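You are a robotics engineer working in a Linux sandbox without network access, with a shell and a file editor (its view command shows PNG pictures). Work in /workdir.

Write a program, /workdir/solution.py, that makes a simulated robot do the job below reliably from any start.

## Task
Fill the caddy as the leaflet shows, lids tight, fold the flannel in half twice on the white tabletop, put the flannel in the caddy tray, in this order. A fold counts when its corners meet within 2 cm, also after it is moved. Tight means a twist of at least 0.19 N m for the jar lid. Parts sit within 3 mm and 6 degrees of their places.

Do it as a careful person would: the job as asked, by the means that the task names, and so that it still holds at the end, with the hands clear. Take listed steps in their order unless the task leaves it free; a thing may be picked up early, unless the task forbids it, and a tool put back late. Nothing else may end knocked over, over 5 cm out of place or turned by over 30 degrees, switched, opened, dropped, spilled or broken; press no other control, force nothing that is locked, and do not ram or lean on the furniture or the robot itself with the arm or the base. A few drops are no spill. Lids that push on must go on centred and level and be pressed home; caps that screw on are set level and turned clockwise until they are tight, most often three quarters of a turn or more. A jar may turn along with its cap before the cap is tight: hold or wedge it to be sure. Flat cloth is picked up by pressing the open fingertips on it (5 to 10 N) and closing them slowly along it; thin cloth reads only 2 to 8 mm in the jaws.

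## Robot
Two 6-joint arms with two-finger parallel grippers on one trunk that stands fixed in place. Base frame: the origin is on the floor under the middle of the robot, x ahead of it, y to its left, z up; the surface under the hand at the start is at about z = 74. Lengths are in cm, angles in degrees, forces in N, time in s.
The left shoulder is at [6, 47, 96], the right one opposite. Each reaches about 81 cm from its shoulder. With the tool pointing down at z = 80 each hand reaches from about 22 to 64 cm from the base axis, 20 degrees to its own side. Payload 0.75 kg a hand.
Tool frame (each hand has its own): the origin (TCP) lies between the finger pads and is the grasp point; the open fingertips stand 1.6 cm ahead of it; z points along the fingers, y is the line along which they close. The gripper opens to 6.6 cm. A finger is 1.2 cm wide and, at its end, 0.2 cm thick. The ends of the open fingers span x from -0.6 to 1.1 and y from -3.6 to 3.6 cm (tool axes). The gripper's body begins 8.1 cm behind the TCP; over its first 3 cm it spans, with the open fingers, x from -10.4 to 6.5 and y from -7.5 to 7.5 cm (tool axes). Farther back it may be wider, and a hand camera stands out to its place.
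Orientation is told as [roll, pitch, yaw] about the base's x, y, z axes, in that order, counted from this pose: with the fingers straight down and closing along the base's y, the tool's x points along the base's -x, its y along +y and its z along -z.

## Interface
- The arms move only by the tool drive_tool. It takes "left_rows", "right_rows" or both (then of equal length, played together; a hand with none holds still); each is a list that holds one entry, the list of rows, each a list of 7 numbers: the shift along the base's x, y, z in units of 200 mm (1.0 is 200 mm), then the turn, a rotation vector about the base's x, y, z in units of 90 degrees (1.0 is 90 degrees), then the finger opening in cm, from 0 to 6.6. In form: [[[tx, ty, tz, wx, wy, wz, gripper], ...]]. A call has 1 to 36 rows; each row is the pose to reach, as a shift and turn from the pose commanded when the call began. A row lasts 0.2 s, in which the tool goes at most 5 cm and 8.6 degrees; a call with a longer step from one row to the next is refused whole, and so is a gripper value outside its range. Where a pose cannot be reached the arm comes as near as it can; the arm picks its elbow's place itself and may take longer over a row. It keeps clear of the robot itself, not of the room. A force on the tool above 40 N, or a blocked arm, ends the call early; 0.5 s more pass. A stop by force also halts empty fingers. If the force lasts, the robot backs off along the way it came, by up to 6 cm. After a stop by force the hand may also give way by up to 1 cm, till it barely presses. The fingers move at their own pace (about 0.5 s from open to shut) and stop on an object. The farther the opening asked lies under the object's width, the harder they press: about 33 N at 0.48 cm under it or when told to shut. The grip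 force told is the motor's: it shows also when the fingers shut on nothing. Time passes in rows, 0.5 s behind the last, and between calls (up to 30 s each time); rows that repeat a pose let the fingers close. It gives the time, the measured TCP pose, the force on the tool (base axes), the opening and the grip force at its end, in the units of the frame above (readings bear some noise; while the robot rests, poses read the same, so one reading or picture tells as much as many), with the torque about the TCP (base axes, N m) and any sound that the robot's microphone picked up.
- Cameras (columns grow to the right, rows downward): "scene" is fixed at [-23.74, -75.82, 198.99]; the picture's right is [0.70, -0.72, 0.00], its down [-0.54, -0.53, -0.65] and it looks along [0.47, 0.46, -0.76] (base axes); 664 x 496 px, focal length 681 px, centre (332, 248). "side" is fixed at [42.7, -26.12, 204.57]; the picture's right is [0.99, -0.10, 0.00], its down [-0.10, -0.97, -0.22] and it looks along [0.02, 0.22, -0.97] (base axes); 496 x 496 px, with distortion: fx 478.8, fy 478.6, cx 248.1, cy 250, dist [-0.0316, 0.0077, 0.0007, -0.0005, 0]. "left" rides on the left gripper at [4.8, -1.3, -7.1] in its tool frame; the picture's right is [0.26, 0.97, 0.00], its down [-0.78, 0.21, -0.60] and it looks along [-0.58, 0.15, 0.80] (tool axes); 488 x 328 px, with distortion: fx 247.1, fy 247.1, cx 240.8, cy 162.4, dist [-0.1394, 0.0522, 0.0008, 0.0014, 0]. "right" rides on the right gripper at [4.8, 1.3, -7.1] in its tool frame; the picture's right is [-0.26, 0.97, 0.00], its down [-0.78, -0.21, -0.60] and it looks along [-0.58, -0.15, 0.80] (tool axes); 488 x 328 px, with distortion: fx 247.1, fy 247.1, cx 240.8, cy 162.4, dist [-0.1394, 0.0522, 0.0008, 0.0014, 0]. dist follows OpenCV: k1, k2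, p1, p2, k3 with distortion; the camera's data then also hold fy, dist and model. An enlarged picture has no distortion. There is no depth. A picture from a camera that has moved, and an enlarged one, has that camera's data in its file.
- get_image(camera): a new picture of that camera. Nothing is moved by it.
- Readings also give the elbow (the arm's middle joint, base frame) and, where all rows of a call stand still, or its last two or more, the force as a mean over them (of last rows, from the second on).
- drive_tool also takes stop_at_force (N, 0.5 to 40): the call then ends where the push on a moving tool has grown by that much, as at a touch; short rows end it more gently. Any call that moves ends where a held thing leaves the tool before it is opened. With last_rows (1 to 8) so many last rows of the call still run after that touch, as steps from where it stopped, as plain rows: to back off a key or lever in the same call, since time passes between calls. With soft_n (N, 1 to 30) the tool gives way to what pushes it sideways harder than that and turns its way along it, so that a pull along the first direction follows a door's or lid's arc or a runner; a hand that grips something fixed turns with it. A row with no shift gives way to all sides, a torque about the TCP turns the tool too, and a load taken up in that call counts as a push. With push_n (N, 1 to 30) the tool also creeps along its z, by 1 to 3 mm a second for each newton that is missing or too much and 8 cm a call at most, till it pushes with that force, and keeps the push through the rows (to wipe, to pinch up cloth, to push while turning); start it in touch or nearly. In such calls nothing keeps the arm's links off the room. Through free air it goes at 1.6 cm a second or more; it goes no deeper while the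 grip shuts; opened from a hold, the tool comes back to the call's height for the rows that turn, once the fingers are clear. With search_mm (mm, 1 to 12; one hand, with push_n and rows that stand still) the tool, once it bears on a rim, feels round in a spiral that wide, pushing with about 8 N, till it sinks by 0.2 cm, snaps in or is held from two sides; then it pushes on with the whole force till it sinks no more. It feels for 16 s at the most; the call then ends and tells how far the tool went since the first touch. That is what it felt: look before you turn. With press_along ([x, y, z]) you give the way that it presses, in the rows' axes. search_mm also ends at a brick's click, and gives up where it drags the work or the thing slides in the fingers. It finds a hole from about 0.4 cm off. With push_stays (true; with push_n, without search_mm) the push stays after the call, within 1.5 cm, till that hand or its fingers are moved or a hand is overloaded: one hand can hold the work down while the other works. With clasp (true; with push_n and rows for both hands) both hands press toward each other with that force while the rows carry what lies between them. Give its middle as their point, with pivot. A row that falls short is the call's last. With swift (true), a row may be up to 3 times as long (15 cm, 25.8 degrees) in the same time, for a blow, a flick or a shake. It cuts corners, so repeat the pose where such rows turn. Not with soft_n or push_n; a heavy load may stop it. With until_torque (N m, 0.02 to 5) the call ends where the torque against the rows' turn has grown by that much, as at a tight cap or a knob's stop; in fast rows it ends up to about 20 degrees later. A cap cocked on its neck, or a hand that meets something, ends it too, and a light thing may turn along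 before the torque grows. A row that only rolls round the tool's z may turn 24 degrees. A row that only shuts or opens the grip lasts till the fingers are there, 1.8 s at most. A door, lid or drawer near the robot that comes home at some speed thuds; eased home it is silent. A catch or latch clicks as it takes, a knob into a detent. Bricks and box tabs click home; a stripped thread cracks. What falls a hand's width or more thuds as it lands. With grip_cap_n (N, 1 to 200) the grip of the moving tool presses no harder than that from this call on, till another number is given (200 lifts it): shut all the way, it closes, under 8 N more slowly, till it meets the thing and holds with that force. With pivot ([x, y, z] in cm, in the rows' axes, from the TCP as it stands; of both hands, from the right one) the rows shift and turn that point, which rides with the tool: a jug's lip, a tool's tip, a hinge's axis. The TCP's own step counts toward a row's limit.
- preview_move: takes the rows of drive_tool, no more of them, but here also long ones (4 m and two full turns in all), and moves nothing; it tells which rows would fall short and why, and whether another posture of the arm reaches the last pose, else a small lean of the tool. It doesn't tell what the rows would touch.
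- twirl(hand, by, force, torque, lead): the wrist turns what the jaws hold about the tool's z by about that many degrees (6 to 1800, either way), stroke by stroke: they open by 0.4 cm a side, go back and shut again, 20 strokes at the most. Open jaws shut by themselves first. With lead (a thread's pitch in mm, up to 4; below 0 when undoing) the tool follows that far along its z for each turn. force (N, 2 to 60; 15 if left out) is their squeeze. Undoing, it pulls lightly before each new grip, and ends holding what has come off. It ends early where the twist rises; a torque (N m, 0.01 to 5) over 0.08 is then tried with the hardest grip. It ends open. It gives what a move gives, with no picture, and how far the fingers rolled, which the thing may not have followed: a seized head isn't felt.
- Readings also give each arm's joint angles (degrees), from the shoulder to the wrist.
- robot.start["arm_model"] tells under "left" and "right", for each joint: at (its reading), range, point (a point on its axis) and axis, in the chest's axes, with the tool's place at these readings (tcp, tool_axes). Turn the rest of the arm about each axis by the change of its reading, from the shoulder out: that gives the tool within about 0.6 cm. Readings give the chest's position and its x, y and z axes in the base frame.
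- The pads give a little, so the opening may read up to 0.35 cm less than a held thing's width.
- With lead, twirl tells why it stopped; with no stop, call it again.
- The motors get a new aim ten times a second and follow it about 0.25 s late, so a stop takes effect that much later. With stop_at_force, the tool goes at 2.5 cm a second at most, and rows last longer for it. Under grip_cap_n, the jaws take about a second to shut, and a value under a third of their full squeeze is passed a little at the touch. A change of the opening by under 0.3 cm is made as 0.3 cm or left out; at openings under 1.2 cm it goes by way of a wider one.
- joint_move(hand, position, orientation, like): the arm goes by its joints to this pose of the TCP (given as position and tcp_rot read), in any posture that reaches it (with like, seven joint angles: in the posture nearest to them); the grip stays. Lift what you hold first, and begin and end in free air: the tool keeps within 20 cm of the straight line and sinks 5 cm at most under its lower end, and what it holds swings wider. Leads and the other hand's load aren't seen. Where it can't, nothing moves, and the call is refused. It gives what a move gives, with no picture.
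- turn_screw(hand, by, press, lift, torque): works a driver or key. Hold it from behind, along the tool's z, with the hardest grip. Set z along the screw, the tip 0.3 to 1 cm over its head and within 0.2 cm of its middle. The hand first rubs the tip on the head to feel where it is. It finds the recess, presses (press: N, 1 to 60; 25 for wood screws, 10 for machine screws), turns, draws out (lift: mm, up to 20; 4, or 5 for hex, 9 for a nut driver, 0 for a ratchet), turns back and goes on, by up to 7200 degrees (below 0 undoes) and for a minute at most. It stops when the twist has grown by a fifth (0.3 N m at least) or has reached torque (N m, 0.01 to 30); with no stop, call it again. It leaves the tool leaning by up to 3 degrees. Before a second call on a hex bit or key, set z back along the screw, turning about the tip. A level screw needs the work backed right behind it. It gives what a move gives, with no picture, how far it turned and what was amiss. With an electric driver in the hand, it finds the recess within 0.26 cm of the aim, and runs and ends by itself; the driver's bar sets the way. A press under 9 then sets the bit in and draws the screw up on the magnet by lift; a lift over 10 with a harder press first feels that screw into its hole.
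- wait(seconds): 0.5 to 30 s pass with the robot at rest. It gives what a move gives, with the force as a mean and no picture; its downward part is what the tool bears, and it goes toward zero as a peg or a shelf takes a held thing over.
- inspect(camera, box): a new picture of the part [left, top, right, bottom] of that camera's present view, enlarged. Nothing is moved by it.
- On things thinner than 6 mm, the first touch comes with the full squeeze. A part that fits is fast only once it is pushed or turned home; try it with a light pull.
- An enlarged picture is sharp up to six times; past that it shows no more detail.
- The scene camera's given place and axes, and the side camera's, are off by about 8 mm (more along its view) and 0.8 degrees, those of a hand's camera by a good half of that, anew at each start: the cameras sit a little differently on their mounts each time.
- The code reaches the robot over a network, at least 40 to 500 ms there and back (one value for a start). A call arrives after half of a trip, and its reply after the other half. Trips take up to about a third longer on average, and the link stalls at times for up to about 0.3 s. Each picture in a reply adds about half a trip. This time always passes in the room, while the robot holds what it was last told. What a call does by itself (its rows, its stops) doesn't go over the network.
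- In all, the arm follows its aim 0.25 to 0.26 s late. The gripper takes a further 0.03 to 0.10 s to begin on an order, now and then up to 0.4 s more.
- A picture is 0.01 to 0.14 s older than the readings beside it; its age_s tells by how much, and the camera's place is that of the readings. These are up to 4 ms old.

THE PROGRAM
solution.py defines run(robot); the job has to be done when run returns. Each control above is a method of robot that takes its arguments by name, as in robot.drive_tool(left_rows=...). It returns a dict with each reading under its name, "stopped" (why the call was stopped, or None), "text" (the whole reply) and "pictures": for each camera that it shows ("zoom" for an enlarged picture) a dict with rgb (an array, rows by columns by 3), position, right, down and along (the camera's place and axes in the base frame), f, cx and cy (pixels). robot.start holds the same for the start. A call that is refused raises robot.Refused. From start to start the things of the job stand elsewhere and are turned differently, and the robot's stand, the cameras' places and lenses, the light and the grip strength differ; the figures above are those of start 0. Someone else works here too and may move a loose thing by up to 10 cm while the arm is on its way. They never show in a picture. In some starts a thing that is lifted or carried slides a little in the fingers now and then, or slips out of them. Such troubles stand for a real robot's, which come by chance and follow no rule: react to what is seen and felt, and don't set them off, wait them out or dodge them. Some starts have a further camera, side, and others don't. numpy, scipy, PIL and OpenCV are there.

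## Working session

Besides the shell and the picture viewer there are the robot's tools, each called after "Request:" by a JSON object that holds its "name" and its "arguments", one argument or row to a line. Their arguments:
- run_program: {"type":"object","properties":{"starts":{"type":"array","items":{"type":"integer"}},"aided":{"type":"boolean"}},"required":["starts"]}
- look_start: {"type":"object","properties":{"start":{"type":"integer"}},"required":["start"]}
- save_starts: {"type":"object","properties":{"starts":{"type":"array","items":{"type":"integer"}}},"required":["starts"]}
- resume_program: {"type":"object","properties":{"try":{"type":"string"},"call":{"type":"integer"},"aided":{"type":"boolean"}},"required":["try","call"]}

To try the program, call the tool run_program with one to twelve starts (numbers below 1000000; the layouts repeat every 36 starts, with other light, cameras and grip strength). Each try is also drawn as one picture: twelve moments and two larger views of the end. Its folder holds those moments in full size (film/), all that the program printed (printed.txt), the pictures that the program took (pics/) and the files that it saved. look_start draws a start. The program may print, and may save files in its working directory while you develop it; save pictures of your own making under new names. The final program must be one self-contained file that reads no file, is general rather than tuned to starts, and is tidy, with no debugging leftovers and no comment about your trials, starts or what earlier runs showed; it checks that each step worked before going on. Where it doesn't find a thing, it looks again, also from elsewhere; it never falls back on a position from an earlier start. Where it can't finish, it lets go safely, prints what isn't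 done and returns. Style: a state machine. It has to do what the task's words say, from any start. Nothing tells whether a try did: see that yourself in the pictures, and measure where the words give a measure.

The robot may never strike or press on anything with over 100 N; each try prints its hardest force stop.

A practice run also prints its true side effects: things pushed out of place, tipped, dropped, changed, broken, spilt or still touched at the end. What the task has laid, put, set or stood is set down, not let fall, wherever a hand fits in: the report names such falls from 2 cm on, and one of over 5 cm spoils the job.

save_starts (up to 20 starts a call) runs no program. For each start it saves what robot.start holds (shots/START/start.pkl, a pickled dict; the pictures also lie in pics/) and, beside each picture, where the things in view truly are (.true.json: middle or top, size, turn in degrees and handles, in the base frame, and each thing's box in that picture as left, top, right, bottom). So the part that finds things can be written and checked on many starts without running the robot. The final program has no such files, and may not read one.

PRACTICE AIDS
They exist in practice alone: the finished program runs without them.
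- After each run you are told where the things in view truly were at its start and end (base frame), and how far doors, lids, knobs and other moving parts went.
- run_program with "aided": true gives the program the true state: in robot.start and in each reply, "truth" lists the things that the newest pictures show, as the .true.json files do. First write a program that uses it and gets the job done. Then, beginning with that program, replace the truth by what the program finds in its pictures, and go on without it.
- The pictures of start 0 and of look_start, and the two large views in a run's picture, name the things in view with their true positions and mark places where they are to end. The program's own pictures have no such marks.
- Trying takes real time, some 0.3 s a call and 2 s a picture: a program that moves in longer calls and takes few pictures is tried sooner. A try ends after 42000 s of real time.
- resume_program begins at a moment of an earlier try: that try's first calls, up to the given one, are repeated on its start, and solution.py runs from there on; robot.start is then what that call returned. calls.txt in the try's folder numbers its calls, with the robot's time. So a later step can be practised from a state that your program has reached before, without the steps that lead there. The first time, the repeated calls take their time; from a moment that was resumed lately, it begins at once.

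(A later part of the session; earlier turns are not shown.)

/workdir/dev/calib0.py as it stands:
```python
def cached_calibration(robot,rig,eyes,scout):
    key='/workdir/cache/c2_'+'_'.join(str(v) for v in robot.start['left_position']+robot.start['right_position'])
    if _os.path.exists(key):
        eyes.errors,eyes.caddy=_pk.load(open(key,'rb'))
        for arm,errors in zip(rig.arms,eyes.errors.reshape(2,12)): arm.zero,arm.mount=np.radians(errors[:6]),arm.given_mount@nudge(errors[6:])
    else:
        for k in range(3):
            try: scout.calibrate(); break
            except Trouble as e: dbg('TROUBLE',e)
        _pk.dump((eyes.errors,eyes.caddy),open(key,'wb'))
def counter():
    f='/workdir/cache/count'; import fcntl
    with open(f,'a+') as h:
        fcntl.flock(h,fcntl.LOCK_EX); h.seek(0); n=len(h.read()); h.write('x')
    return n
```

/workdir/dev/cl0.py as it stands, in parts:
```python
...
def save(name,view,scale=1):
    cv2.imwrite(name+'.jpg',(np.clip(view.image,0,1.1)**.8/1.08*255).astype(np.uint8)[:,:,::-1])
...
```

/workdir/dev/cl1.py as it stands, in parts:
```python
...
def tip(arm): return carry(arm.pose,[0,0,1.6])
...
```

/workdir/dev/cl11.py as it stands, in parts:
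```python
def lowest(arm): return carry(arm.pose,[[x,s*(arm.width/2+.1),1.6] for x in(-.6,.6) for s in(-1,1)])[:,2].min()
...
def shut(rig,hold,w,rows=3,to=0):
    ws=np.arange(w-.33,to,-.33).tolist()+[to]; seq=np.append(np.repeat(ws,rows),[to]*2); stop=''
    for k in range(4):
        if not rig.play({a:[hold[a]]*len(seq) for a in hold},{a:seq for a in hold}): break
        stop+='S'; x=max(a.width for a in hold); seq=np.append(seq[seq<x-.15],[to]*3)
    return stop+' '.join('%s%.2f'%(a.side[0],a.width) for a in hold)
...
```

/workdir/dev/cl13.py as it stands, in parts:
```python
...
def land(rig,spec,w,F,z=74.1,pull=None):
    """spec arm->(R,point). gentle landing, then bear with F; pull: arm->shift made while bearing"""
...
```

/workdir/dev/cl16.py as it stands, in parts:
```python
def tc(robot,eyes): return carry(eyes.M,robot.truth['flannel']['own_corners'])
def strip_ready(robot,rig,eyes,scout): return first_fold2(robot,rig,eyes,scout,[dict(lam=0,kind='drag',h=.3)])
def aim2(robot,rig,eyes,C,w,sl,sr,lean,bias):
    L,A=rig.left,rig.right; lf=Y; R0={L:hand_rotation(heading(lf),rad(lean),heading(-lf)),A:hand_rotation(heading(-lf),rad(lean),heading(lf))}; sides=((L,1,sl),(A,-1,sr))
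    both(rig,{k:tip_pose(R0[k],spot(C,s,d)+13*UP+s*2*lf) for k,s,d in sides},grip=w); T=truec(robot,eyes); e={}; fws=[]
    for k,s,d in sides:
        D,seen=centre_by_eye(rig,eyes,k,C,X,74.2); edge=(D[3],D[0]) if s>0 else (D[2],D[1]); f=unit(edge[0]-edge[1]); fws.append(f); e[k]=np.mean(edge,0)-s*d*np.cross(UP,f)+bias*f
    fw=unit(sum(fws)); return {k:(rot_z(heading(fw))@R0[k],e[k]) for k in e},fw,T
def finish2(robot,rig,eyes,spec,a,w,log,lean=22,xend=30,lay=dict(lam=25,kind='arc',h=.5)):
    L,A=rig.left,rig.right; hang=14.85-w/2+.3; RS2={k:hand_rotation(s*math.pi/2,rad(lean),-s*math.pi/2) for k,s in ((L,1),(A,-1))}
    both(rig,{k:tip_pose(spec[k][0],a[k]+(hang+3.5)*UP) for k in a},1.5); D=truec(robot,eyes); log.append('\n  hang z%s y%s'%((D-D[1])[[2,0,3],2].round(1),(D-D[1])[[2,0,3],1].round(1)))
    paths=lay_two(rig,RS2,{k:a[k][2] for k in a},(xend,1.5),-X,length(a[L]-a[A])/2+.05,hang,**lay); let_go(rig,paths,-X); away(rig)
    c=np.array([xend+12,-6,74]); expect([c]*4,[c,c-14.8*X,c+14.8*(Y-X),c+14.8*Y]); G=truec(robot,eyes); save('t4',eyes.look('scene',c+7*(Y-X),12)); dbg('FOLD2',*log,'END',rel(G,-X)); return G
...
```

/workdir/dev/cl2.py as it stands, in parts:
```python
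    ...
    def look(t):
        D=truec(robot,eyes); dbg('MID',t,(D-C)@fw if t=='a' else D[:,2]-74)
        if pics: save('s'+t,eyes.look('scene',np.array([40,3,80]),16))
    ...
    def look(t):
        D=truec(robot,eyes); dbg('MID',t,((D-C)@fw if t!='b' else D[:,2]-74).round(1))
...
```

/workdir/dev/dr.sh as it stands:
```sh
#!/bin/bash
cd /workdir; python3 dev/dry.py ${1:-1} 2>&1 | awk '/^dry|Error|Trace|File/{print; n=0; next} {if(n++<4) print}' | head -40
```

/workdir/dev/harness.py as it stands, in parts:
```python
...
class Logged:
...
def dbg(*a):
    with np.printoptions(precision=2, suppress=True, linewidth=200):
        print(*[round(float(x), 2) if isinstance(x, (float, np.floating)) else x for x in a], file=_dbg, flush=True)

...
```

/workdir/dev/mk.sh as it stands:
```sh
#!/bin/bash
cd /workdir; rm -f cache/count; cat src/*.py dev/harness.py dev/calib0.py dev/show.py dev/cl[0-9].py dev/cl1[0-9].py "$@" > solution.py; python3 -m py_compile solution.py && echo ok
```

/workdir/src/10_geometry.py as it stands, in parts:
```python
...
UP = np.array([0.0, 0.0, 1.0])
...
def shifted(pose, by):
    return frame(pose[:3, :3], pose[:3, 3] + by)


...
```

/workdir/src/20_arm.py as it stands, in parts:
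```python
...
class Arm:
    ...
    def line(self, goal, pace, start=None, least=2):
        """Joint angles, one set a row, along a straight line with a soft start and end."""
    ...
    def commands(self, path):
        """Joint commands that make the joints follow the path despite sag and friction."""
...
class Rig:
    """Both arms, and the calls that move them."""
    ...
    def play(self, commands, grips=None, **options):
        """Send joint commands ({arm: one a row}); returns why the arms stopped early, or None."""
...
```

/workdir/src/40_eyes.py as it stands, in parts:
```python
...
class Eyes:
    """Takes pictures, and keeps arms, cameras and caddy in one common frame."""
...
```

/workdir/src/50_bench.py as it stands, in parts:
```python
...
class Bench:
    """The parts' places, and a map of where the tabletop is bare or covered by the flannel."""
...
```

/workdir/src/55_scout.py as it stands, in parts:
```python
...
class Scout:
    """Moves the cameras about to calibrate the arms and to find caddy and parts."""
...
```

Request:
{"name": "run_program", "arguments": {
  "starts": [33,105,141,177,213,249],
  "aided": true
}}

```text
start 33: the program ran to its end; ended at 129 s after 64 calls; force stops 0; side effects: none; picture: runs/067_start33/film.png
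truly, at the start (base frame, cm): caddy middle [46.9, -31.0, 75.5], turned 70.0 degrees; soaking jar middle [32.6, 28.0, 76.8], turned -9.0 degrees; ring sieve middle [32.9, 40.0, 76.3], turned 20.0 degrees; silver wash bottle middle [48.6, 54.4, 78.5], turned 135.0 degrees; eye loupe middle [44.2, 34.2, 76.2], turned -122.0 degrees; ring brush middle [26.3, 32.2, 78.5], turned -59.0 degrees; jar lid middle [54.0, 41.6, 74.7], turned 42.0 degrees; bottle cap middle [50.0, 23.3, 75.0], turned -127.0 degrees; flannel middle [47.0, 6.3, 74.2], its own corners [[30.8, 19.1, 74.1], [33.7, -9.3, 74.3], [63.2, -6.6, 74.1], [60.5, 21.9, 74.1]], 97% lying open; white tabletop top [56.2, 7.5, 74.0], turned -90.0 degrees; caddy tray top [42.6, -29.5, 74.8], turned 70.0 degrees
truly, at the end (base frame, cm): caddy middle [46.9, -31.0, 75.5], turned 70.0 degrees; soaking jar middle [32.6, 28.0, 76.8], turned -9.0 degrees; ring sieve middle [32.9, 40.0, 76.3], turned 20.0 degrees; silver wash bottle middle [48.6, 54.4, 78.5], turned 135.0 degrees; eye loupe middle [44.2, 34.2, 76.2], turned -122.0 degrees; ring brush middle [26.3, 32.2, 78.5], turned -59.0 degrees; jar lid middle [54.0, 41.6, 74.7], turned 42.0 degrees; bottle cap middle [50.0, 23.3, 75.0], turned -127.0 degrees; flannel middle [35.4, 1.5, 74.4], its own corners [[42.4, -5.2, 74.4], [44.9, -3.6, 74.4], [41.8, -5.6, 74.1], [42.5, -5.6, 74.5]], 27% lying open; white tabletop top [56.2, 7.5, 74.0], turned -90.0 degrees; caddy tray top [42.6, -29.5, 74.8], turned 70.0 degrees

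start 105: the program ran to its end; ended at 138 s after 68 calls; force stops 0; side effects: none; picture: runs/067_start105/film.png
truly, at the start (base frame, cm): caddy middle [46.9, -31.1, 75.5], turned 70.0 degrees; soaking jar middle [32.6, 27.9, 76.8], turned -9.0 degrees; ring sieve middle [32.9, 40.0, 76.3], turned 20.0 degrees; silver wash bottle middle [48.6, 54.3, 78.5], turned 135.0 degrees; eye loupe middle [44.2, 34.2, 76.2], turned -122.0 degrees; ring brush middle [26.3, 32.2, 78.5], turned -59.0 degrees; jar lid middle [54.0, 41.6, 74.7], turned 42.0 degrees; bottle cap middle [50.0, 23.3, 75.0], turned -127.0 degrees; flannel middle [47.0, 6.3, 74.2], its own corners [[30.8, 19.1, 74.1], [33.6, -9.3, 74.3], [63.2, -6.6, 74.1], [60.5, 21.9, 74.1]], 97% lying open; white tabletop top [56.2, 7.5, 74.0], turned -90.0 degrees; caddy tray top [42.6, -29.5, 74.8], turned 70.0 degrees
truly, at the end (base frame, cm): caddy middle [46.9, -31.1, 75.5], turned 70.0 degrees; soaking jar middle [32.6, 27.9, 76.8], turned -9.0 degrees; ring sieve middle [32.9, 40.0, 76.3], turned 20.0 degrees; silver wash bottle middle [48.6, 54.3, 78.5], turned 135.0 degrees; eye loupe middle [44.2, 34.2, 76.2], turned -122.0 degrees; ring brush middle [26.3, 32.2, 78.5], turned -59.0 degrees; jar lid middle [54.0, 41.6, 74.7], turned 42.0 degrees; bottle cap middle [50.0, 23.3, 75.0], turned -127.0 degrees; flannel middle [35.1, 0.9, 74.4], its own corners [[42.4, -6.1, 74.3], [42.4, -6.1, 74.1], [40.1, -7.7, 74.1], [41.4, -7.0, 74.4]], 27% lying open; white tabletop top [56.2, 7.5, 74.0], turned -90.0 degrees; caddy tray top [42.6, -29.5, 74.8], turned 70.0 degrees

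start 141: the program ran to its end; ended at 152 s after 63 calls; force stops 0; side effects: none; picture: runs/067_start141/film.png
truly, at the start (base frame, cm): caddy middle [46.9, -31.1, 75.5], turned 70.0 degrees; soaking jar middle [32.6, 27.9, 76.8], turned -9.0 degrees; ring sieve middle [32.9, 40.0, 76.3], turned 20.0 degrees; silver wash bottle middle [48.6, 54.3, 78.5], turned 135.0 degrees; eye loupe middle [44.2, 34.2, 76.2], turned -122.0 degrees; ring brush middle [26.3, 32.2, 78.5], turned -59.0 degrees; jar lid middle [54.0, 41.6, 74.7], turned 42.0 degrees; bottle cap middle [50.0, 23.3, 75.0], turned -127.0 degrees; flannel middle [47.0, 6.3, 74.2], its own corners [[30.8, 19.1, 74.1], [33.6, -9.3, 74.3], [63.2, -6.6, 74.1], [60.5, 21.9, 74.1]], 97% lying open; white tabletop top [56.2, 7.5, 74.0], turned -90.0 degrees; caddy tray top [42.6, -29.5, 74.8], turned 70.0 degrees
truly, at the end (base frame, cm): caddy middle [46.9, -31.1, 75.5], turned 70.0 degrees; soaking jar middle [32.6, 27.9, 76.8], turned -9.0 degrees; ring sieve middle [32.9, 40.0, 76.3], turned 20.0 degrees; silver wash bottle middle [48.6, 54.3, 78.5], turned 135.0 degrees; eye loupe middle [44.2, 34.2, 76.2], turned -122.0 degrees; ring brush middle [26.3, 32.2, 78.5], turned -59.0 degrees; jar lid middle [54.0, 41.6, 74.7], turned 42.0 degrees; bottle cap middle [50.0, 23.3, 75.0], turned -127.0 degrees; flannel middle [35.4, 1.5, 74.5], its own corners [[42.1, -5.8, 74.1], [44.8, -3.2, 74.5], [41.1, -6.2, 74.1], [42.3, -5.9, 74.2]], 28% lying open; white tabletop top [56.2, 7.5, 74.0], turned -90.0 degrees; caddy tray top [42.6, -29.5, 74.8], turned 70.0 degrees

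start 177: the program ran to its end; ended at 132 s after 67 calls; force stops 0; side effects: none; picture: runs/067_start177/film.png
truly, at the start (base frame, cm): caddy middle [46.9, -31.1, 75.5], turned 70.0 degrees; soaking jar middle [32.6, 27.9, 76.8], turned -9.0 degrees; ring sieve middle [32.9, 40.0, 76.3], turned 20.0 degrees; silver wash bottle middle [48.6, 54.3, 78.5], turned 135.0 degrees; eye loupe middle [44.2, 34.2, 76.2], turned -122.0 degrees; ring brush middle [26.3, 32.2, 78.5], turned -59.0 degrees; jar lid middle [54.0, 41.6, 74.7], turned 42.0 degrees; bottle cap middle [50.0, 23.3, 75.0], turned -127.0 degrees; flannel middle [47.0, 6.3, 74.2], its own corners [[30.8, 19.1, 74.1], [33.6, -9.3, 74.3], [63.2, -6.6, 74.1], [60.5, 21.9, 74.1]], 97% lying open; white tabletop top [56.2, 7.5, 74.0], turned -90.0 degrees; caddy tray top [42.6, -29.5, 74.8], turned 70.0 degrees
truly, at the end (base frame, cm): caddy middle [46.9, -31.1, 75.5], turned 70.0 degrees; soaking jar middle [32.6, 27.9, 76.8], turned -9.0 degrees; ring sieve middle [32.9, 40.0, 76.3], turned 20.0 degrees; silver wash bottle middle [48.6, 54.3, 78.5], turned 135.0 degrees; eye loupe middle [44.2, 34.2, 76.2], turned -122.0 degrees; ring brush middle [26.3, 32.2, 78.5], turned -59.0 degrees; jar lid middle [54.0, 41.6, 74.7], turned 42.0 degrees; bottle cap middle [50.0, 23.3, 75.0], turned -127.0 degrees; flannel middle [35.1, 1.1, 74.4], its own corners [[41.6, -6.2, 74.1], [44.5, -3.6, 74.3], [40.8, -6.9, 74.1], [41.7, -6.6, 74.2]], 28% lying open; white tabletop top [56.2, 7.5, 74.0], turned -90.0 degrees; caddy tray top [42.6, -29.5, 74.8], turned 70.0 degrees

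start 213: the program ran to its end; ended at 138 s after 65 calls; force stops 0; side effects: none; picture: runs/067_start213/film.png
truly, at the start (base frame, cm): caddy middle [46.9, -31.0, 75.5], turned 70.0 degrees; soaking jar middle [32.6, 28.0, 76.8], turned -9.0 degrees; ring sieve middle [32.9, 40.0, 76.3], turned 20.0 degrees; silver wash bottle middle [48.6, 54.4, 78.5], turned 135.0 degrees; eye loupe middle [44.2, 34.2, 76.2], turned -122.0 degrees; ring brush middle [26.3, 32.2, 78.5], turned -59.0 degrees; jar lid middle [54.0, 41.6, 74.7], turned 42.0 degrees; bottle cap middle [50.0, 23.3, 75.0], turned -127.0 degrees; flannel middle [47.0, 6.3, 74.2], its own corners [[30.8, 19.1, 74.1], [33.7, -9.3, 74.3], [63.2, -6.6, 74.1], [60.5, 21.9, 74.1]], 97% lying open; white tabletop top [56.2, 7.5, 74.0], turned -90.0 degrees; caddy tray top [42.6, -29.5, 74.8], turned 70.0 degrees
truly, at the end (base frame, cm): caddy middle [46.9, -31.0, 75.5], turned 70.0 degrees; soaking jar middle [32.6, 28.0, 76.8], turned -9.0 degrees; ring sieve middle [32.9, 40.0, 76.3], turned 20.0 degrees; silver wash bottle middle [48.6, 54.4, 78.5], turned 135.0 degrees; eye loupe middle [44.2, 34.2, 76.2], turned -122.0 degrees; ring brush middle [26.3, 32.2, 78.5], turned -59.0 degrees; jar lid middle [54.0, 41.6, 74.7], turned 42.0 degrees; bottle cap middle [50.0, 23.3, 75.0], turned -127.0 degrees; flannel middle [35.3, 1.1, 74.4], its own corners [[41.6, -6.7, 74.3], [43.9, -4.5, 74.3], [41.1, -6.6, 74.1], [41.8, -6.7, 74.4]], 27% lying open; white tabletop top [56.2, 7.5, 74.0], turned -90.0 degrees; caddy tray top [42.6, -29.5, 74.8], turned 70.0 degrees

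start 249: the program ran to its end; ended at 135 s after 65 calls; force stops 0; side effects: none; picture: runs/067_start249/film.png
truly, at the start (base frame, cm): caddy middle [46.9, -31.0, 75.5], turned 70.0 degrees; soaking jar middle [32.6, 28.0, 76.8], turned -9.0 degrees; ring sieve middle [32.9, 40.0, 76.3], turned 20.0 degrees; silver wash bottle middle [48.6, 54.4, 78.5], turned 135.0 degrees; eye loupe middle [44.2, 34.2, 76.2], turned -122.0 degrees; ring brush middle [26.3, 32.2, 78.5], turned -59.0 degrees; jar lid middle [54.0, 41.6, 74.7], turned 42.0 degrees; bottle cap middle [50.0, 23.3, 75.0], turned -127.0 degrees; flannel middle [47.0, 6.3, 74.2], its own corners [[30.8, 19.1, 74.1], [33.7, -9.3, 74.3], [63.2, -6.6, 74.1], [60.5, 21.9, 74.1]], 97% lying open; white tabletop top [56.2, 7.5, 74.0], turned -90.0 degrees; caddy tray top [42.6, -29.5, 74.8], turned 70.0 degrees
truly, at the end (base frame, cm): caddy middle [46.9, -31.0, 75.5], turned 70.0 degrees; soaking jar middle [32.6, 28.0, 76.8], turned -9.0 degrees; ring sieve middle [32.9, 40.0, 76.3], turned 20.0 degrees; silver wash bottle middle [48.6, 54.4, 78.5], turned 135.0 degrees; eye loupe middle [44.2, 34.2, 76.2], turned -122.0 degrees; ring brush middle [26.3, 32.2, 78.5], turned -59.0 degrees; jar lid middle [54.0, 41.6, 74.7], turned 42.0 degrees; bottle cap middle [50.0, 23.3, 75.0], turned -127.0 degrees; flannel middle [35.2, 1.3, 74.6], its own corners [[42.6, -5.5, 74.1], [44.0, -3.2, 74.2], [40.7, -6.6, 74.1], [42.7, -5.9, 74.2]], 26% lying open; white tabletop top [56.2, 7.5, 74.0], turned -90.0 degrees; caddy tray top [42.6, -29.5, 74.8], turned 70.0 degrees
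```

```bash
cd /workdir && for d in runs/067_*; do echo $d; grep -E 'FOLD2|  w|hang|STOP|CRASH' $d/debug.txt | cut -c1-150; done
```

```text
runs/067_start105
FOLD2 ws 3.0 h 1.2 off 0.18 
  w2.86/2.91 tip 0.3 -0.0 z -0.0 -0.2 u[ 1.7  1.7 -2.  -2. ] y[0.2 0.2 0.  0.1] 
  w3.11/2.88 tip 0.3 -0.0 z 1.3 1.0 u[ 1.7  1.7 -1.9 -1.9] y[0.2 0.2 0.  0.1] 
  w0.42/0.31 tip 0.4 0.0 z 2.0 2.1 u[ 3.9  2.5 -3.  -3.3] y[-1.2 -0.3 -0.3 -0.4] 
  hang z[2.1 0.3 1.4] y[-1.8  0.2 -0.7] END -2.3/-1.6 0.0/0.0 -1.0/-0.9 s2.81
runs/067_start141
FOLD2 ws 3.3 h 0.5 off 0.29 
  w3.12/3.19 tip 0.4 0.1 z -0.1 -0.2 u[ 2.1  2.1 -1.4 -1.4] y[-0.1 -0.1  0.4  0.4] 
  w3.39/3.15 tip 0.5 -0.0 z 0.5 0.2 u[ 1.9  1.9 -1.5 -1.4] y[-0.1 -0.1  0.4  0.3] 
  w0.42/0.33 tip 0.4 -0.1 z 0.8 0.5 u[ 3.   0.9 -3.  -3.1] y[ 0.3  1.3 -0.3 -0.3] 
  hang z[3.4 3.3 3.5] y[-2.6 -2.  -2.4] END -3.7/-3.0 -2.7/-2.6 -2.5/-2.7 s4.78
runs/067_start177
FOLD2 ws 2.6 h 0.3 off 0.32 
  w2.54/2.58 tip 0.3 0.1 z -0.1 -0.2 u[ 2.4  1.8 -1.7 -1.7] y[-0.2  0.1  0.   0.1] 
  w2.52/2.60 tip 0.3 0.0 z 0.2 0.2 u[ 2.4  1.7 -1.6 -1.7] y[-0.2  0.1  0.   0.1] 
  w0.99/0.32 tip 0.2 -0.1 z 0.4 0.3 u[ 2.9  1.6 -3.  -3.1] y[-0.1  0.7 -0.8 -0.8] 
  hang z[3.3 3.4 3.5] y[-3.2 -2.6 -2.8] END -3.7/-3.3 -2.9/-2.6 -2.8/-3.0 s4.96
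runs/067_start213
FOLD2 ws 2.6 h 0.9 off 0.37 
  w2.52/2.57 tip 0.4 0.4 z 0.1 -0.2 u[ 2.1  2.2 -2.1 -2.2] y[-0.  -0.  -0.1  0.1] 
  w2.47/2.52 tip 0.4 0.4 z 1.0 0.8 u[ 2.   2.1 -1.9 -2. ] y[-0.  -0.  -0.1  0.1] 
  w0.38/0.31 tip 0.4 0.4 z 1.3 0.9 u[ 3.5  2.1 -2.9 -3. ] y[-0.8 -0.  -0.5 -0.4] 
  hang z[2.1 2.8 2.7] y[-1.7 -2.  -2.1] END -2.8/-2.1 -2.3/-2.2 -2.1/-2.2 s3.51
runs/067_start249
FOLD2 ws 2.0 h 0.9 off 0.28 
  w1.99/2.00 tip 0.3 0.0 z -0.3 -0.1 u[ 2.5  2.1 -1.7 -1.8] y[-0.1 -0.   0.1  0.1] 
  w1.95/1.95 tip 0.1 -0.1 z 0.4 0.9 u[ 2.1  1.7 -1.6 -1.8] y[0.1 0.2 0.3 0.3] 
  w0.41/0.37 tip 0.2 -0.1 z 0.7 1.1 u[ 2.9  1.7 -2.7 -2.8] y[ 0.3  0.9 -0.2 -0.2] 
  hang z[2.9 2.8 2.9] y[-3.  -2.7 -3.1] END -3.3/-3.4 -1.4/-2.3 -1.3/-2.7 s4.74
runs/067_start33
FOLD2 ws 2.6 h 0.6 off 0.32 
  w2.56/2.58 tip 0.2 0.3 z -0.1 -0.2 u[ 2.3  2.3 -1.8 -1.9] y[-0.2 -0.2 -0.   0.2] 
  w2.52/2.51 tip 0.2 0.2 z 0.7 0.3 u[ 2.1  2.  -1.8 -1.8] y[-0.2 -0.2 -0.   0.3] 
  w0.36/0.36 tip -0.0 0.2 z 0.8 0.7 u[ 3.3  2.  -2.7 -2.7] y[-0.4  0.2  0.3  0.5] 
  hang z[2.7 2.9 3. ] y[-1.8 -1.  -1.5] END -3.1/-2.0 -2.5/-1.6 -2.4/-2.0 s3.70
```

```bash
cd /workdir && python3 - <<'P'
import glob,cv2,numpy as np
rows=[]
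for d in sorted(glob.glob('runs/067_*'))[:6]:
    r=[cv2.resize(cv2.imread(f'{d}/s{i}.jpg'),(300,300),interpolation=cv2.INTER_AREA)[30:280] for i in (1,2)]
    t=cv2.imread(f'{d}/t4.jpg'); r.append(cv2.resize(t,(250,250),interpolation=cv2.INTER_AREA)); rows.append(np.hstack(r))
cv2.imwrite('view/m.png',np.hstack([np.vstack(rows[:3]),np.vstack(rows[3:])]))
P
ls runs/067_start33/film | head -20
```

```text
00_0s.png
01_11s.png
02_24s.png
03_42s.png
04_48s.png
05_54s.png
06_64s.png
07_77s.png
08_84s.png
09_109s.png
10_129s.png
11_129s.png
```

View /workdir/view/m.png

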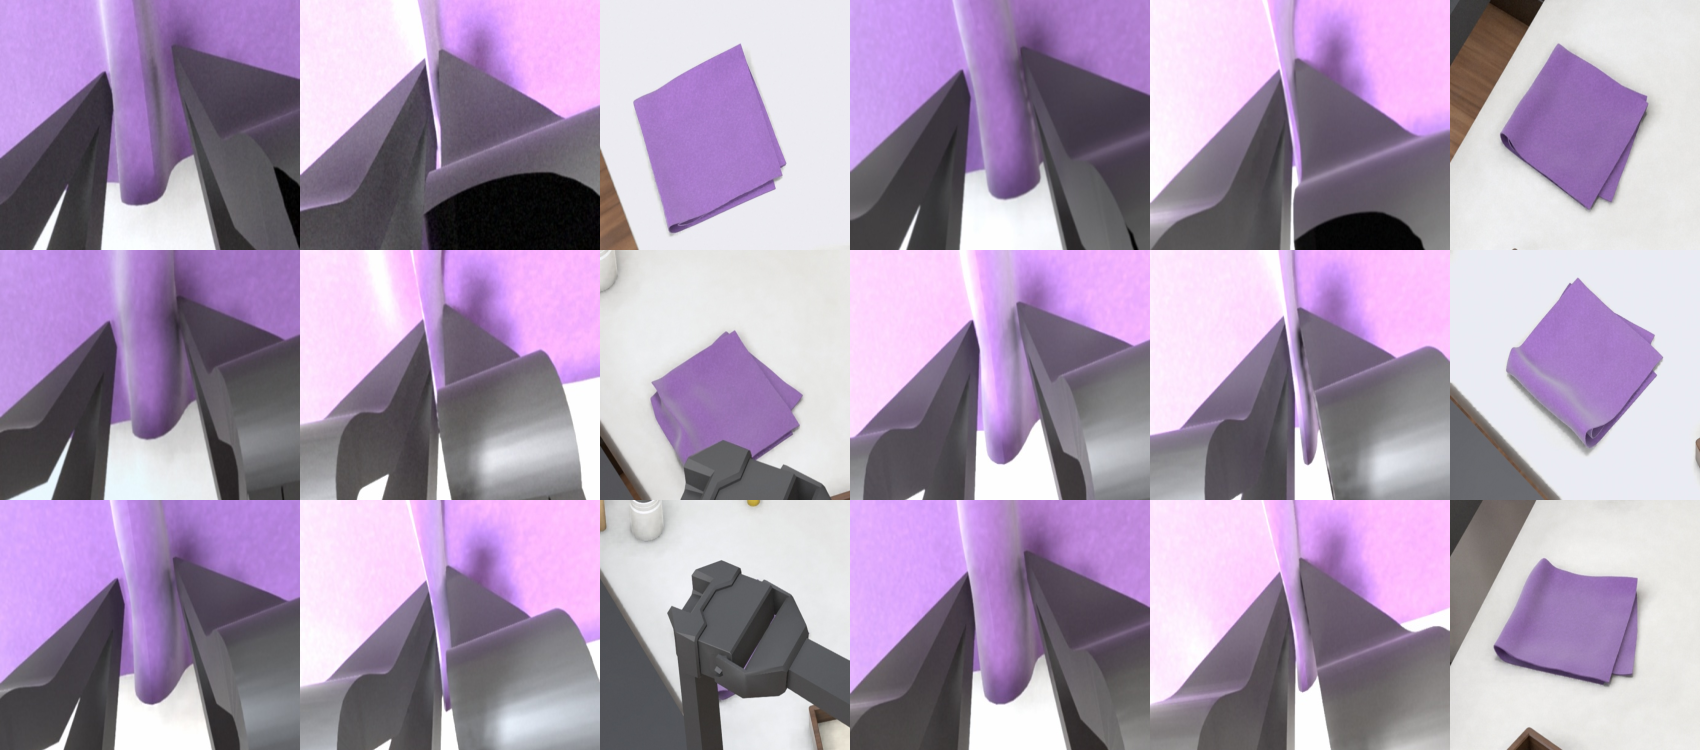

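```bash
cd /workdir
cat >> dev/cl16.py <<'E'
def rise(rig,hold,h):
    paths={k:k.commands(k.line(shifted(k.pose,(h+.1)*UP),.4,least=3)) for k in hold}; rig.play({k:list(np.linspace(hold[k],paths[k][0],4)[1:-1])+paths[k] for k in hold})
def two_stage(robot,rig,eyes,C,stages,h,w=6.6,F=8,sl=3.0,sr=2.8,lean=22,bias=0,rows=2):
    L,A=rig.left,rig.right; spec,fw,T=aim2(robot,rig,eyes,C,w,sl,sr,lean,bias); lf=np.cross(UP,fw); log=['%s h %.1f off %.2f'%(stages,h,(T[2]+T[3]-T[0]-T[1])@fw/2)]
    def note(i):
        v=eyes.look('right',a[A]-1.0*lf+.8*UP,4.6); save('s%d'%i,v); D=tc(robot,eyes)-T
        log.append('\n  w%.2f/%.2f tip %.1f %.1f z %.1f %.1f u%s y%s'%(L.width,A.width,*[(tip(k)-T.mean(0))@fw for k in a],lowest(L)-74,lowest(A)-74,(D@fw)[[2,1,0,3]].round(1),(D@lf)[[2,1,0,3]].round(1)))
    for i,ws in enumerate(stages):
        hold,a=land(rig,spec,w,F,73.9); shut(rig,hold,w,rows,ws); note(i)
        if i<len(stages)-1: rise(rig,hold,1.2); rig.play({k:[k.q+k.lag]*4 for k in a},{k:w for k in a})
    if ws>0: rise(rig,hold,h); shut(rig,{k:k.q+k.lag for k in a},ws,1); note(2)
    return finish2(robot,rig,eyes,spec,a,w-1,log)
E
cat > dev/exp51.py <<'E'
V=[((4.6,3.0),.3),((2.8,3.6),1.0),((2.6,4.6),.3),((3.6,3.0),.6),((4.8,0),0),((2.6,2.8),1.2)]
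def main(robot):
    robot=Logged(robot); n=counter(); rig=Rig(robot); eyes=Eyes(rig); bench=Bench(eyes); scout=Scout(rig,eyes,bench); cached_calibration(robot,rig,eyes,scout); dbg('VAR',n)
    C=strip_ready(robot,rig,eyes,scout); G=two_stage(robot,rig,eyes,C,*V[n%6])
E
dev/mk.sh dev/exp51.py; dev/dr.sh 51 2>&1 | grep -v done | tail -5
```

```text
ok
```

Request:
{"name": "run_program", "arguments": {
  "starts": [33,105,141,177,213,249],
  "aided": true
}}

```text
start 33: the program ran to its end; ended at 153 s after 77 calls; force stops 0; side effects: none; picture: runs/068_start33/film.png
truly, at the start (base frame, cm): caddy middle [46.9, -31.0, 75.5], turned 70.0 degrees; soaking jar middle [32.6, 28.0, 76.8], turned -9.0 degrees; ring sieve middle [32.9, 40.0, 76.3], turned 20.0 degrees; silver wash bottle middle [48.6, 54.4, 78.5], turned 135.0 degrees; eye loupe middle [44.2, 34.2, 76.2], turned -122.0 degrees; ring brush middle [26.3, 32.2, 78.5], turned -59.0 degrees; jar lid middle [54.0, 41.6, 74.7], turned 42.0 degrees; bottle cap middle [50.0, 23.3, 75.0], turned -127.0 degrees; flannel middle [47.0, 6.3, 74.2], its own corners [[30.8, 19.1, 74.1], [33.7, -9.3, 74.3], [63.2, -6.6, 74.1], [60.5, 21.9, 74.1]], 97% lying open; white tabletop top [56.2, 7.5, 74.0], turned -90.0 degrees; caddy tray top [42.6, -29.5, 74.8], turned 70.0 degrees
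truly, at the end (base frame, cm): caddy middle [46.9, -31.0, 75.5], turned 70.0 degrees; soaking jar middle [32.6, 28.0, 76.8], turned -9.0 degrees; ring sieve middle [32.9, 40.0, 76.3], turned 20.0 degrees; silver wash bottle middle [48.6, 54.4, 78.5], turned 135.0 degrees; eye loupe middle [44.2, 34.2, 76.2], turned -122.0 degrees; ring brush middle [26.3, 32.2, 78.5], turned -59.0 degrees; jar lid middle [54.0, 41.6, 74.7], turned 42.0 degrees; bottle cap middle [50.0, 23.3, 75.0], turned -127.0 degrees; flannel middle [34.3, 1.1, 74.4], its own corners [[40.9, -6.3, 74.2], [42.9, -4.3, 74.6], [40.8, -6.2, 74.1], [40.9, -6.6, 74.4]], 28% lying open; white tabletop top [56.2, 7.5, 74.0], turned -90.0 degrees; caddy tray top [42.6, -29.5, 74.8], turned 70.0 degrees

start 105: the program ran to its end; ended at 172 s after 73 calls; force stops 0; side effects: none; picture: runs/068_start105/film.png
truly, at the start (base frame, cm): caddy middle [46.9, -31.1, 75.5], turned 70.0 degrees; soaking jar middle [32.6, 27.9, 76.8], turned -9.0 degrees; ring sieve middle [32.9, 40.0, 76.3], turned 20.0 degrees; silver wash bottle middle [48.6, 54.3, 78.5], turned 135.0 degrees; eye loupe middle [44.2, 34.2, 76.2], turned -122.0 degrees; ring brush middle [26.3, 32.2, 78.5], turned -59.0 degrees; jar lid middle [54.0, 41.6, 74.7], turned 42.0 degrees; bottle cap middle [50.0, 23.3, 75.0], turned -127.0 degrees; flannel middle [47.0, 6.3, 74.2], its own corners [[30.8, 19.1, 74.1], [33.6, -9.3, 74.3], [63.2, -6.6, 74.1], [60.5, 21.9, 74.1]], 97% lying open; white tabletop top [56.2, 7.5, 74.0], turned -90.0 degrees; caddy tray top [42.6, -29.5, 74.8], turned 70.0 degrees
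truly, at the end (base frame, cm): caddy middle [46.9, -31.1, 75.5], turned 70.0 degrees; soaking jar middle [32.6, 27.9, 76.8], turned -9.0 degrees; ring sieve middle [32.9, 40.0, 76.3], turned 20.0 degrees; silver wash bottle middle [48.6, 54.3, 78.5], turned 135.0 degrees; eye loupe middle [44.2, 34.2, 76.2], turned -122.0 degrees; ring brush middle [26.3, 32.2, 78.5], turned -59.0 degrees; jar lid middle [54.0, 41.6, 74.7], turned 42.0 degrees; bottle cap middle [50.0, 23.3, 75.0], turned -127.0 degrees; flannel middle [35.0, 1.6, 74.4], its own corners [[41.7, -4.7, 74.4], [44.6, -3.8, 74.4], [41.4, -6.6, 74.1], [41.7, -5.1, 74.6]], 29% lying open; white tabletop top [56.2, 7.5, 74.0], turned -90.0 degrees; caddy tray top [42.6, -29.5, 74.8], turned 70.0 degrees

start 141: the program ran to its end; ended at 166 s after 75 calls; force stops 0; side effects: none; picture: runs/068_start141/film.png
truly, at the start (base frame, cm): caddy middle [46.9, -31.1, 75.5], turned 70.0 degrees; soaking jar middle [32.6, 27.9, 76.8], turned -9.0 degrees; ring sieve middle [32.9, 40.0, 76.3], turned 20.0 degrees; silver wash bottle middle [48.6, 54.3, 78.5], turned 135.0 degrees; eye loupe middle [44.2, 34.2, 76.2], turned -122.0 degrees; ring brush middle [26.3, 32.2, 78.5], turned -59.0 degrees; jar lid middle [54.0, 41.6, 74.7], turned 42.0 degrees; bottle cap middle [50.0, 23.3, 75.0], turned -127.0 degrees; flannel middle [47.0, 6.3, 74.2], its own corners [[30.8, 19.1, 74.1], [33.6, -9.3, 74.3], [63.2, -6.6, 74.1], [60.5, 21.9, 74.1]], 97% lying open; white tabletop top [56.2, 7.5, 74.0], turned -90.0 degrees; caddy tray top [42.6, -29.5, 74.8], turned 70.0 degrees
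truly, at the end (base frame, cm): caddy middle [46.9, -31.1, 75.5], turned 70.0 degrees; soaking jar middle [32.6, 27.9, 76.8], turned -9.0 degrees; ring sieve middle [32.9, 40.0, 76.3], turned 20.0 degrees; silver wash bottle middle [48.6, 54.3, 78.5], turned 135.0 degrees; eye loupe middle [44.2, 34.2, 76.2], turned -122.0 degrees; ring brush middle [26.3, 32.2, 78.5], turned -59.0 degrees; jar lid middle [54.0, 41.6, 74.7], turned 42.0 degrees; bottle cap middle [50.0, 23.3, 75.0], turned -127.0 degrees; flannel middle [34.8, 1.0, 74.4], its own corners [[42.6, -5.7, 74.2], [42.3, -5.6, 74.1], [40.3, -7.0, 74.1], [42.3, -6.1, 74.3]], 27% lying open; white tabletop top [56.2, 7.5, 74.0], turned -90.0 degrees; caddy tray top [42.6, -29.5, 74.8], turned 70.0 degrees

start 177: the program ran to its end; ended at 149 s after 75 calls; force stops 0; side effects: none; picture: runs/068_start177/film.png
truly, at the start (base frame, cm): caddy middle [46.9, -31.1, 75.5], turned 70.0 degrees; soaking jar middle [32.6, 27.9, 76.8], turned -9.0 degrees; ring sieve middle [32.9, 40.0, 76.3], turned 20.0 degrees; silver wash bottle middle [48.6, 54.3, 78.5], turned 135.0 degrees; eye loupe middle [44.2, 34.2, 76.2], turned -122.0 degrees; ring brush middle [26.3, 32.2, 78.5], turned -59.0 degrees; jar lid middle [54.0, 41.6, 74.7], turned 42.0 degrees; bottle cap middle [50.0, 23.3, 75.0], turned -127.0 degrees; flannel middle [47.0, 6.3, 74.2], its own corners [[30.8, 19.1, 74.1], [33.6, -9.3, 74.3], [63.2, -6.6, 74.1], [60.5, 21.9, 74.1]], 97% lying open; white tabletop top [56.2, 7.5, 74.0], turned -90.0 degrees; caddy tray top [42.6, -29.5, 74.8], turned 70.0 degrees
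truly, at the end (base frame, cm): caddy middle [46.9, -31.1, 75.5], turned 70.0 degrees; soaking jar middle [32.6, 27.9, 76.8], turned -9.0 degrees; ring sieve middle [32.9, 40.0, 76.3], turned 20.0 degrees; silver wash bottle middle [48.6, 54.3, 78.5], turned 135.0 degrees; eye loupe middle [44.2, 34.2, 76.2], turned -122.0 degrees; ring brush middle [26.3, 32.2, 78.5], turned -59.0 degrees; jar lid middle [54.0, 41.6, 74.7], turned 42.0 degrees; bottle cap middle [50.0, 23.3, 75.0], turned -127.0 degrees; flannel middle [34.3, 1.0, 74.6], its own corners [[42.1, -5.5, 74.2], [41.8, -5.2, 74.1], [39.0, -6.6, 74.1], [41.9, -6.0, 74.3]], 27% lying open; white tabletop top [56.2, 7.5, 74.0], turned -90.0 degrees; caddy tray top [42.6, -29.5, 74.8], turned 70.0 degrees

start 213: the program ran to its end; ended at 167 s after 73 calls; force stops 0; side effects: none; picture: runs/068_start213/film.png
truly, at the start (base frame, cm): caddy middle [46.9, -31.0, 75.5], turned 70.0 degrees; soaking jar middle [32.6, 28.0, 76.8], turned -9.0 degrees; ring sieve middle [32.9, 40.0, 76.3], turned 20.0 degrees; silver wash bottle middle [48.6, 54.4, 78.5], turned 135.0 degrees; eye loupe middle [44.2, 34.2, 76.2], turned -122.0 degrees; ring brush middle [26.3, 32.2, 78.5], turned -59.0 degrees; jar lid middle [54.0, 41.6, 74.7], turned 42.0 degrees; bottle cap middle [50.0, 23.3, 75.0], turned -127.0 degrees; flannel middle [47.0, 6.3, 74.2], its own corners [[30.8, 19.1, 74.1], [33.7, -9.3, 74.3], [63.2, -6.6, 74.1], [60.5, 21.9, 74.1]], 97% lying open; white tabletop top [56.2, 7.5, 74.0], turned -90.0 degrees; caddy tray top [42.6, -29.5, 74.8], turned 70.0 degrees
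truly, at the end (base frame, cm): caddy middle [46.9, -31.0, 75.5], turned 70.0 degrees; soaking jar middle [32.6, 28.0, 76.8], turned -9.0 degrees; ring sieve middle [32.9, 40.0, 76.3], turned 20.0 degrees; silver wash bottle middle [48.6, 54.4, 78.5], turned 135.0 degrees; eye loupe middle [44.2, 34.2, 76.2], turned -122.0 degrees; ring brush middle [26.3, 32.2, 78.5], turned -59.0 degrees; jar lid middle [54.0, 41.6, 74.7], turned 42.0 degrees; bottle cap middle [50.0, 23.3, 75.0], turned -127.0 degrees; flannel middle [36.8, 4.6, 74.7], its own corners [[47.5, 10.9, 74.1], [39.6, 11.7, 74.1], [41.6, -7.3, 74.1], [40.2, -6.7, 74.3]], 36% lying open; white tabletop top [56.2, 7.5, 74.0], turned -90.0 degrees; caddy tray top [42.6, -29.5, 74.8], turned 70.0 degrees

start 249: the program ran to its end; ended at 152 s after 75 calls; force stops 0; side effects: none; picture: runs/068_start249/film.png
truly, at the start (base frame, cm): caddy middle [46.9, -31.0, 75.5], turned 70.0 degrees; soaking jar middle [32.6, 28.0, 76.8], turned -9.0 degrees; ring sieve middle [32.9, 40.0, 76.3], turned 20.0 degrees; silver wash bottle middle [48.6, 54.4, 78.5], turned 135.0 degrees; eye loupe middle [44.2, 34.2, 76.2], turned -122.0 degrees; ring brush middle [26.3, 32.2, 78.5], turned -59.0 degrees; jar lid middle [54.0, 41.6, 74.7], turned 42.0 degrees; bottle cap middle [50.0, 23.3, 75.0], turned -127.0 degrees; flannel middle [47.0, 6.3, 74.2], its own corners [[30.8, 19.1, 74.1], [33.7, -9.3, 74.3], [63.2, -6.6, 74.1], [60.5, 21.9, 74.1]], 97% lying open; white tabletop top [56.2, 7.5, 74.0], turned -90.0 degrees; caddy tray top [42.6, -29.5, 74.8], turned 70.0 degrees
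truly, at the end (base frame, cm): caddy middle [46.9, -31.0, 75.5], turned 70.0 degrees; soaking jar middle [32.6, 28.0, 76.8], turned -9.0 degrees; ring sieve middle [32.9, 40.0, 76.3], turned 20.0 degrees; silver wash bottle middle [48.6, 54.4, 78.5], turned 135.0 degrees; eye loupe middle [44.2, 34.2, 76.2], turned -122.0 degrees; ring brush middle [26.3, 32.2, 78.5], turned -59.0 degrees; jar lid middle [54.0, 41.6, 74.7], turned 42.0 degrees; bottle cap middle [50.0, 23.3, 75.0], turned -127.0 degrees; flannel middle [35.4, 1.4, 74.5], its own corners [[44.5, -3.4, 74.1], [44.6, -2.2, 74.1], [40.8, -6.9, 74.1], [43.3, -5.1, 74.1]], 29% lying open; white tabletop top [56.2, 7.5, 74.0], turned -90.0 degrees; caddy tray top [42.6, -29.5, 74.8], turned 70.0 degrees
```

```bash
cd /workdir && for d in runs/068_*; do echo $d; grep -E 'FOLD2|  w|hang|STOP|CRASH' $d/debug.txt | cut -c1-150; done
```

```text
runs/068_start105
FOLD2 (3.6, 3.0) h 0.6 off 0.18 
  w3.61/3.53 tip 0.3 0.3 z -0.0 -0.2 u[ 2.   2.  -1.4 -1.3] y[-0.2 -0.2  0.1  0.2] 
  w2.91/2.91 tip 0.2 0.0 z -0.0 -0.2 u[ 3.8  3.7 -3.  -2.9] y[-0.1 -0.2  0.7  0.7] 
  w0.87/0.62 tip 0.2 -0.0 z 0.9 0.8 u[ 3.   3.  -3.3 -3.3] y[-0.1 -0.2  0.8  0.9] 
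  hang z[2.7 3.  3.3] y[-2.5 -0.4 -0.6] END -3.2/-2.8 -2.9/-0.9 -2.9/-1.3 s4.26
runs/068_start141
FOLD2 (2.6, 4.6) h 0.3 off 0.18 
  w2.51/2.53 tip 0.2 0.0 z -0.0 -0.2 u[ 2.2  2.2 -2.1 -2.1] y[-0.2 -0.2 -0.4 -0.4] 
  w4.51/4.62 tip 0.2 0.1 z -0.1 -0.2 u[ 3.4  3.4 -3.  -2.9] y[-0.1 -0.  -0.6 -0.5] 
  w0.37/0.40 tip 0.1 0.0 z 0.4 0.5 u[ 5.1  3.8 -2.8 -2.8] y[-1.4 -0.8 -0.3 -0.1] 
  hang z[1.8 0.1 0.7] y[-1.3  0.1 -0.5] END -2.0/-1.4 0.3/-0.1 -0.0/-0.5 s2.64
runs/068_start177
FOLD2 (4.8, 0) h 0.0 off 0.22 
  w4.70/4.81 tip 0.2 0.2 z -0.1 -0.2 u[ 1.2  1.2 -0.7 -0.7] y[-0.1 -0.2 -0.1 -0.1] 
  w0.40/0.40 tip 0.2 0.2 z -0.0 -0.2 u[ 4.9  3.8 -2.6 -2.6] y[-0.5  0.   0.   0.2] 
  hang z[1.8 0.  0.3] y[-0.8 -0.1 -0.6] END -2.8/-1.4 0.3/-0.3 0.1/-0.8 s3.29
runs/068_start213
FOLD2 (2.8, 3.6) h 1.0 off 0.33 
  w2.83/2.78 tip 0.4 0.2 z 0.1 -0.2 u[ 2.   2.  -2.  -2.1] y[-0.1 -0.1 -0.2 -0.2] 
  w3.67/3.58 tip 0.4 0.4 z 0.1 -0.2 u[ 3.4  3.1 -3.  -3.2] y[-0.   0.2 -0.3 -0.1] 
  w0.89/0.82 tip 0.3 0.4 z 1.4 0.9 u[ 3.1  2.8 -3.4 -3.8] y[ 0.1  0.4 -0.5 -0.3] 
  hang z[3.  0.  4.5] y[-11.7   2.5 -11.4] END 1.9/-19.0 7.9/-0.8 0.5/-18.4 s19.13
runs/068_start249
FOLD2 (4.6, 3.0) h 0.3 off 0.27 
  w4.54/4.59 tip 0.2 -0.1 z -0.3 -0.1 u[ 1.5  1.5 -0.5 -0.5] y[-0.4 -0.4  0.1  0.2] 
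  w2.92/3.00 tip 0.3 -0.4 z -0.3 -0.1 u[ 3.1  3.1 -2.3 -2.3] y[-0.3 -0.3 -0.2 -0.1] 
  w0.40/0.85 tip 0.2 -0.3 z 0.2 0.4 u[ 4.2  3.6 -2.5 -2.5] y[-0.7 -0.3 -0.3 -0.1] 
  hang z[2.3 0.5 0.8] y[-1.6 -0.4 -0.9] END -3.8/-4.7 -0.1/-1.2 -1.3/-2.9 s6.04
runs/068_start33
FOLD2 (2.6, 2.8) h 1.2 off 0.23 
  w2.62/2.58 tip 0.5 0.0 z -0.1 -0.2 u[ 2.   2.1 -2.2 -2.2] y[ 0.2  0.2 -0.4 -0.4] 
  w2.76/2.74 tip 0.2 0.2 z -0.1 -0.2 u[ 4.2  4.3 -3.9 -3.9] y[ 0.1  0.1 -0.2 -0.2] 
  w0.34/0.34 tip 0.1 -0.1 z 1.2 1.2 u[ 3.3  3.4 -4.6 -4.7] y[ 0.1  0.1 -0.6 -0.4] 
  hang z[1.8 2.5 2.8] y[-1.9 -2.1 -2.5] END -2.1/-1.9 -2.0/-2.0 -2.0/-2.3 s3.05
```

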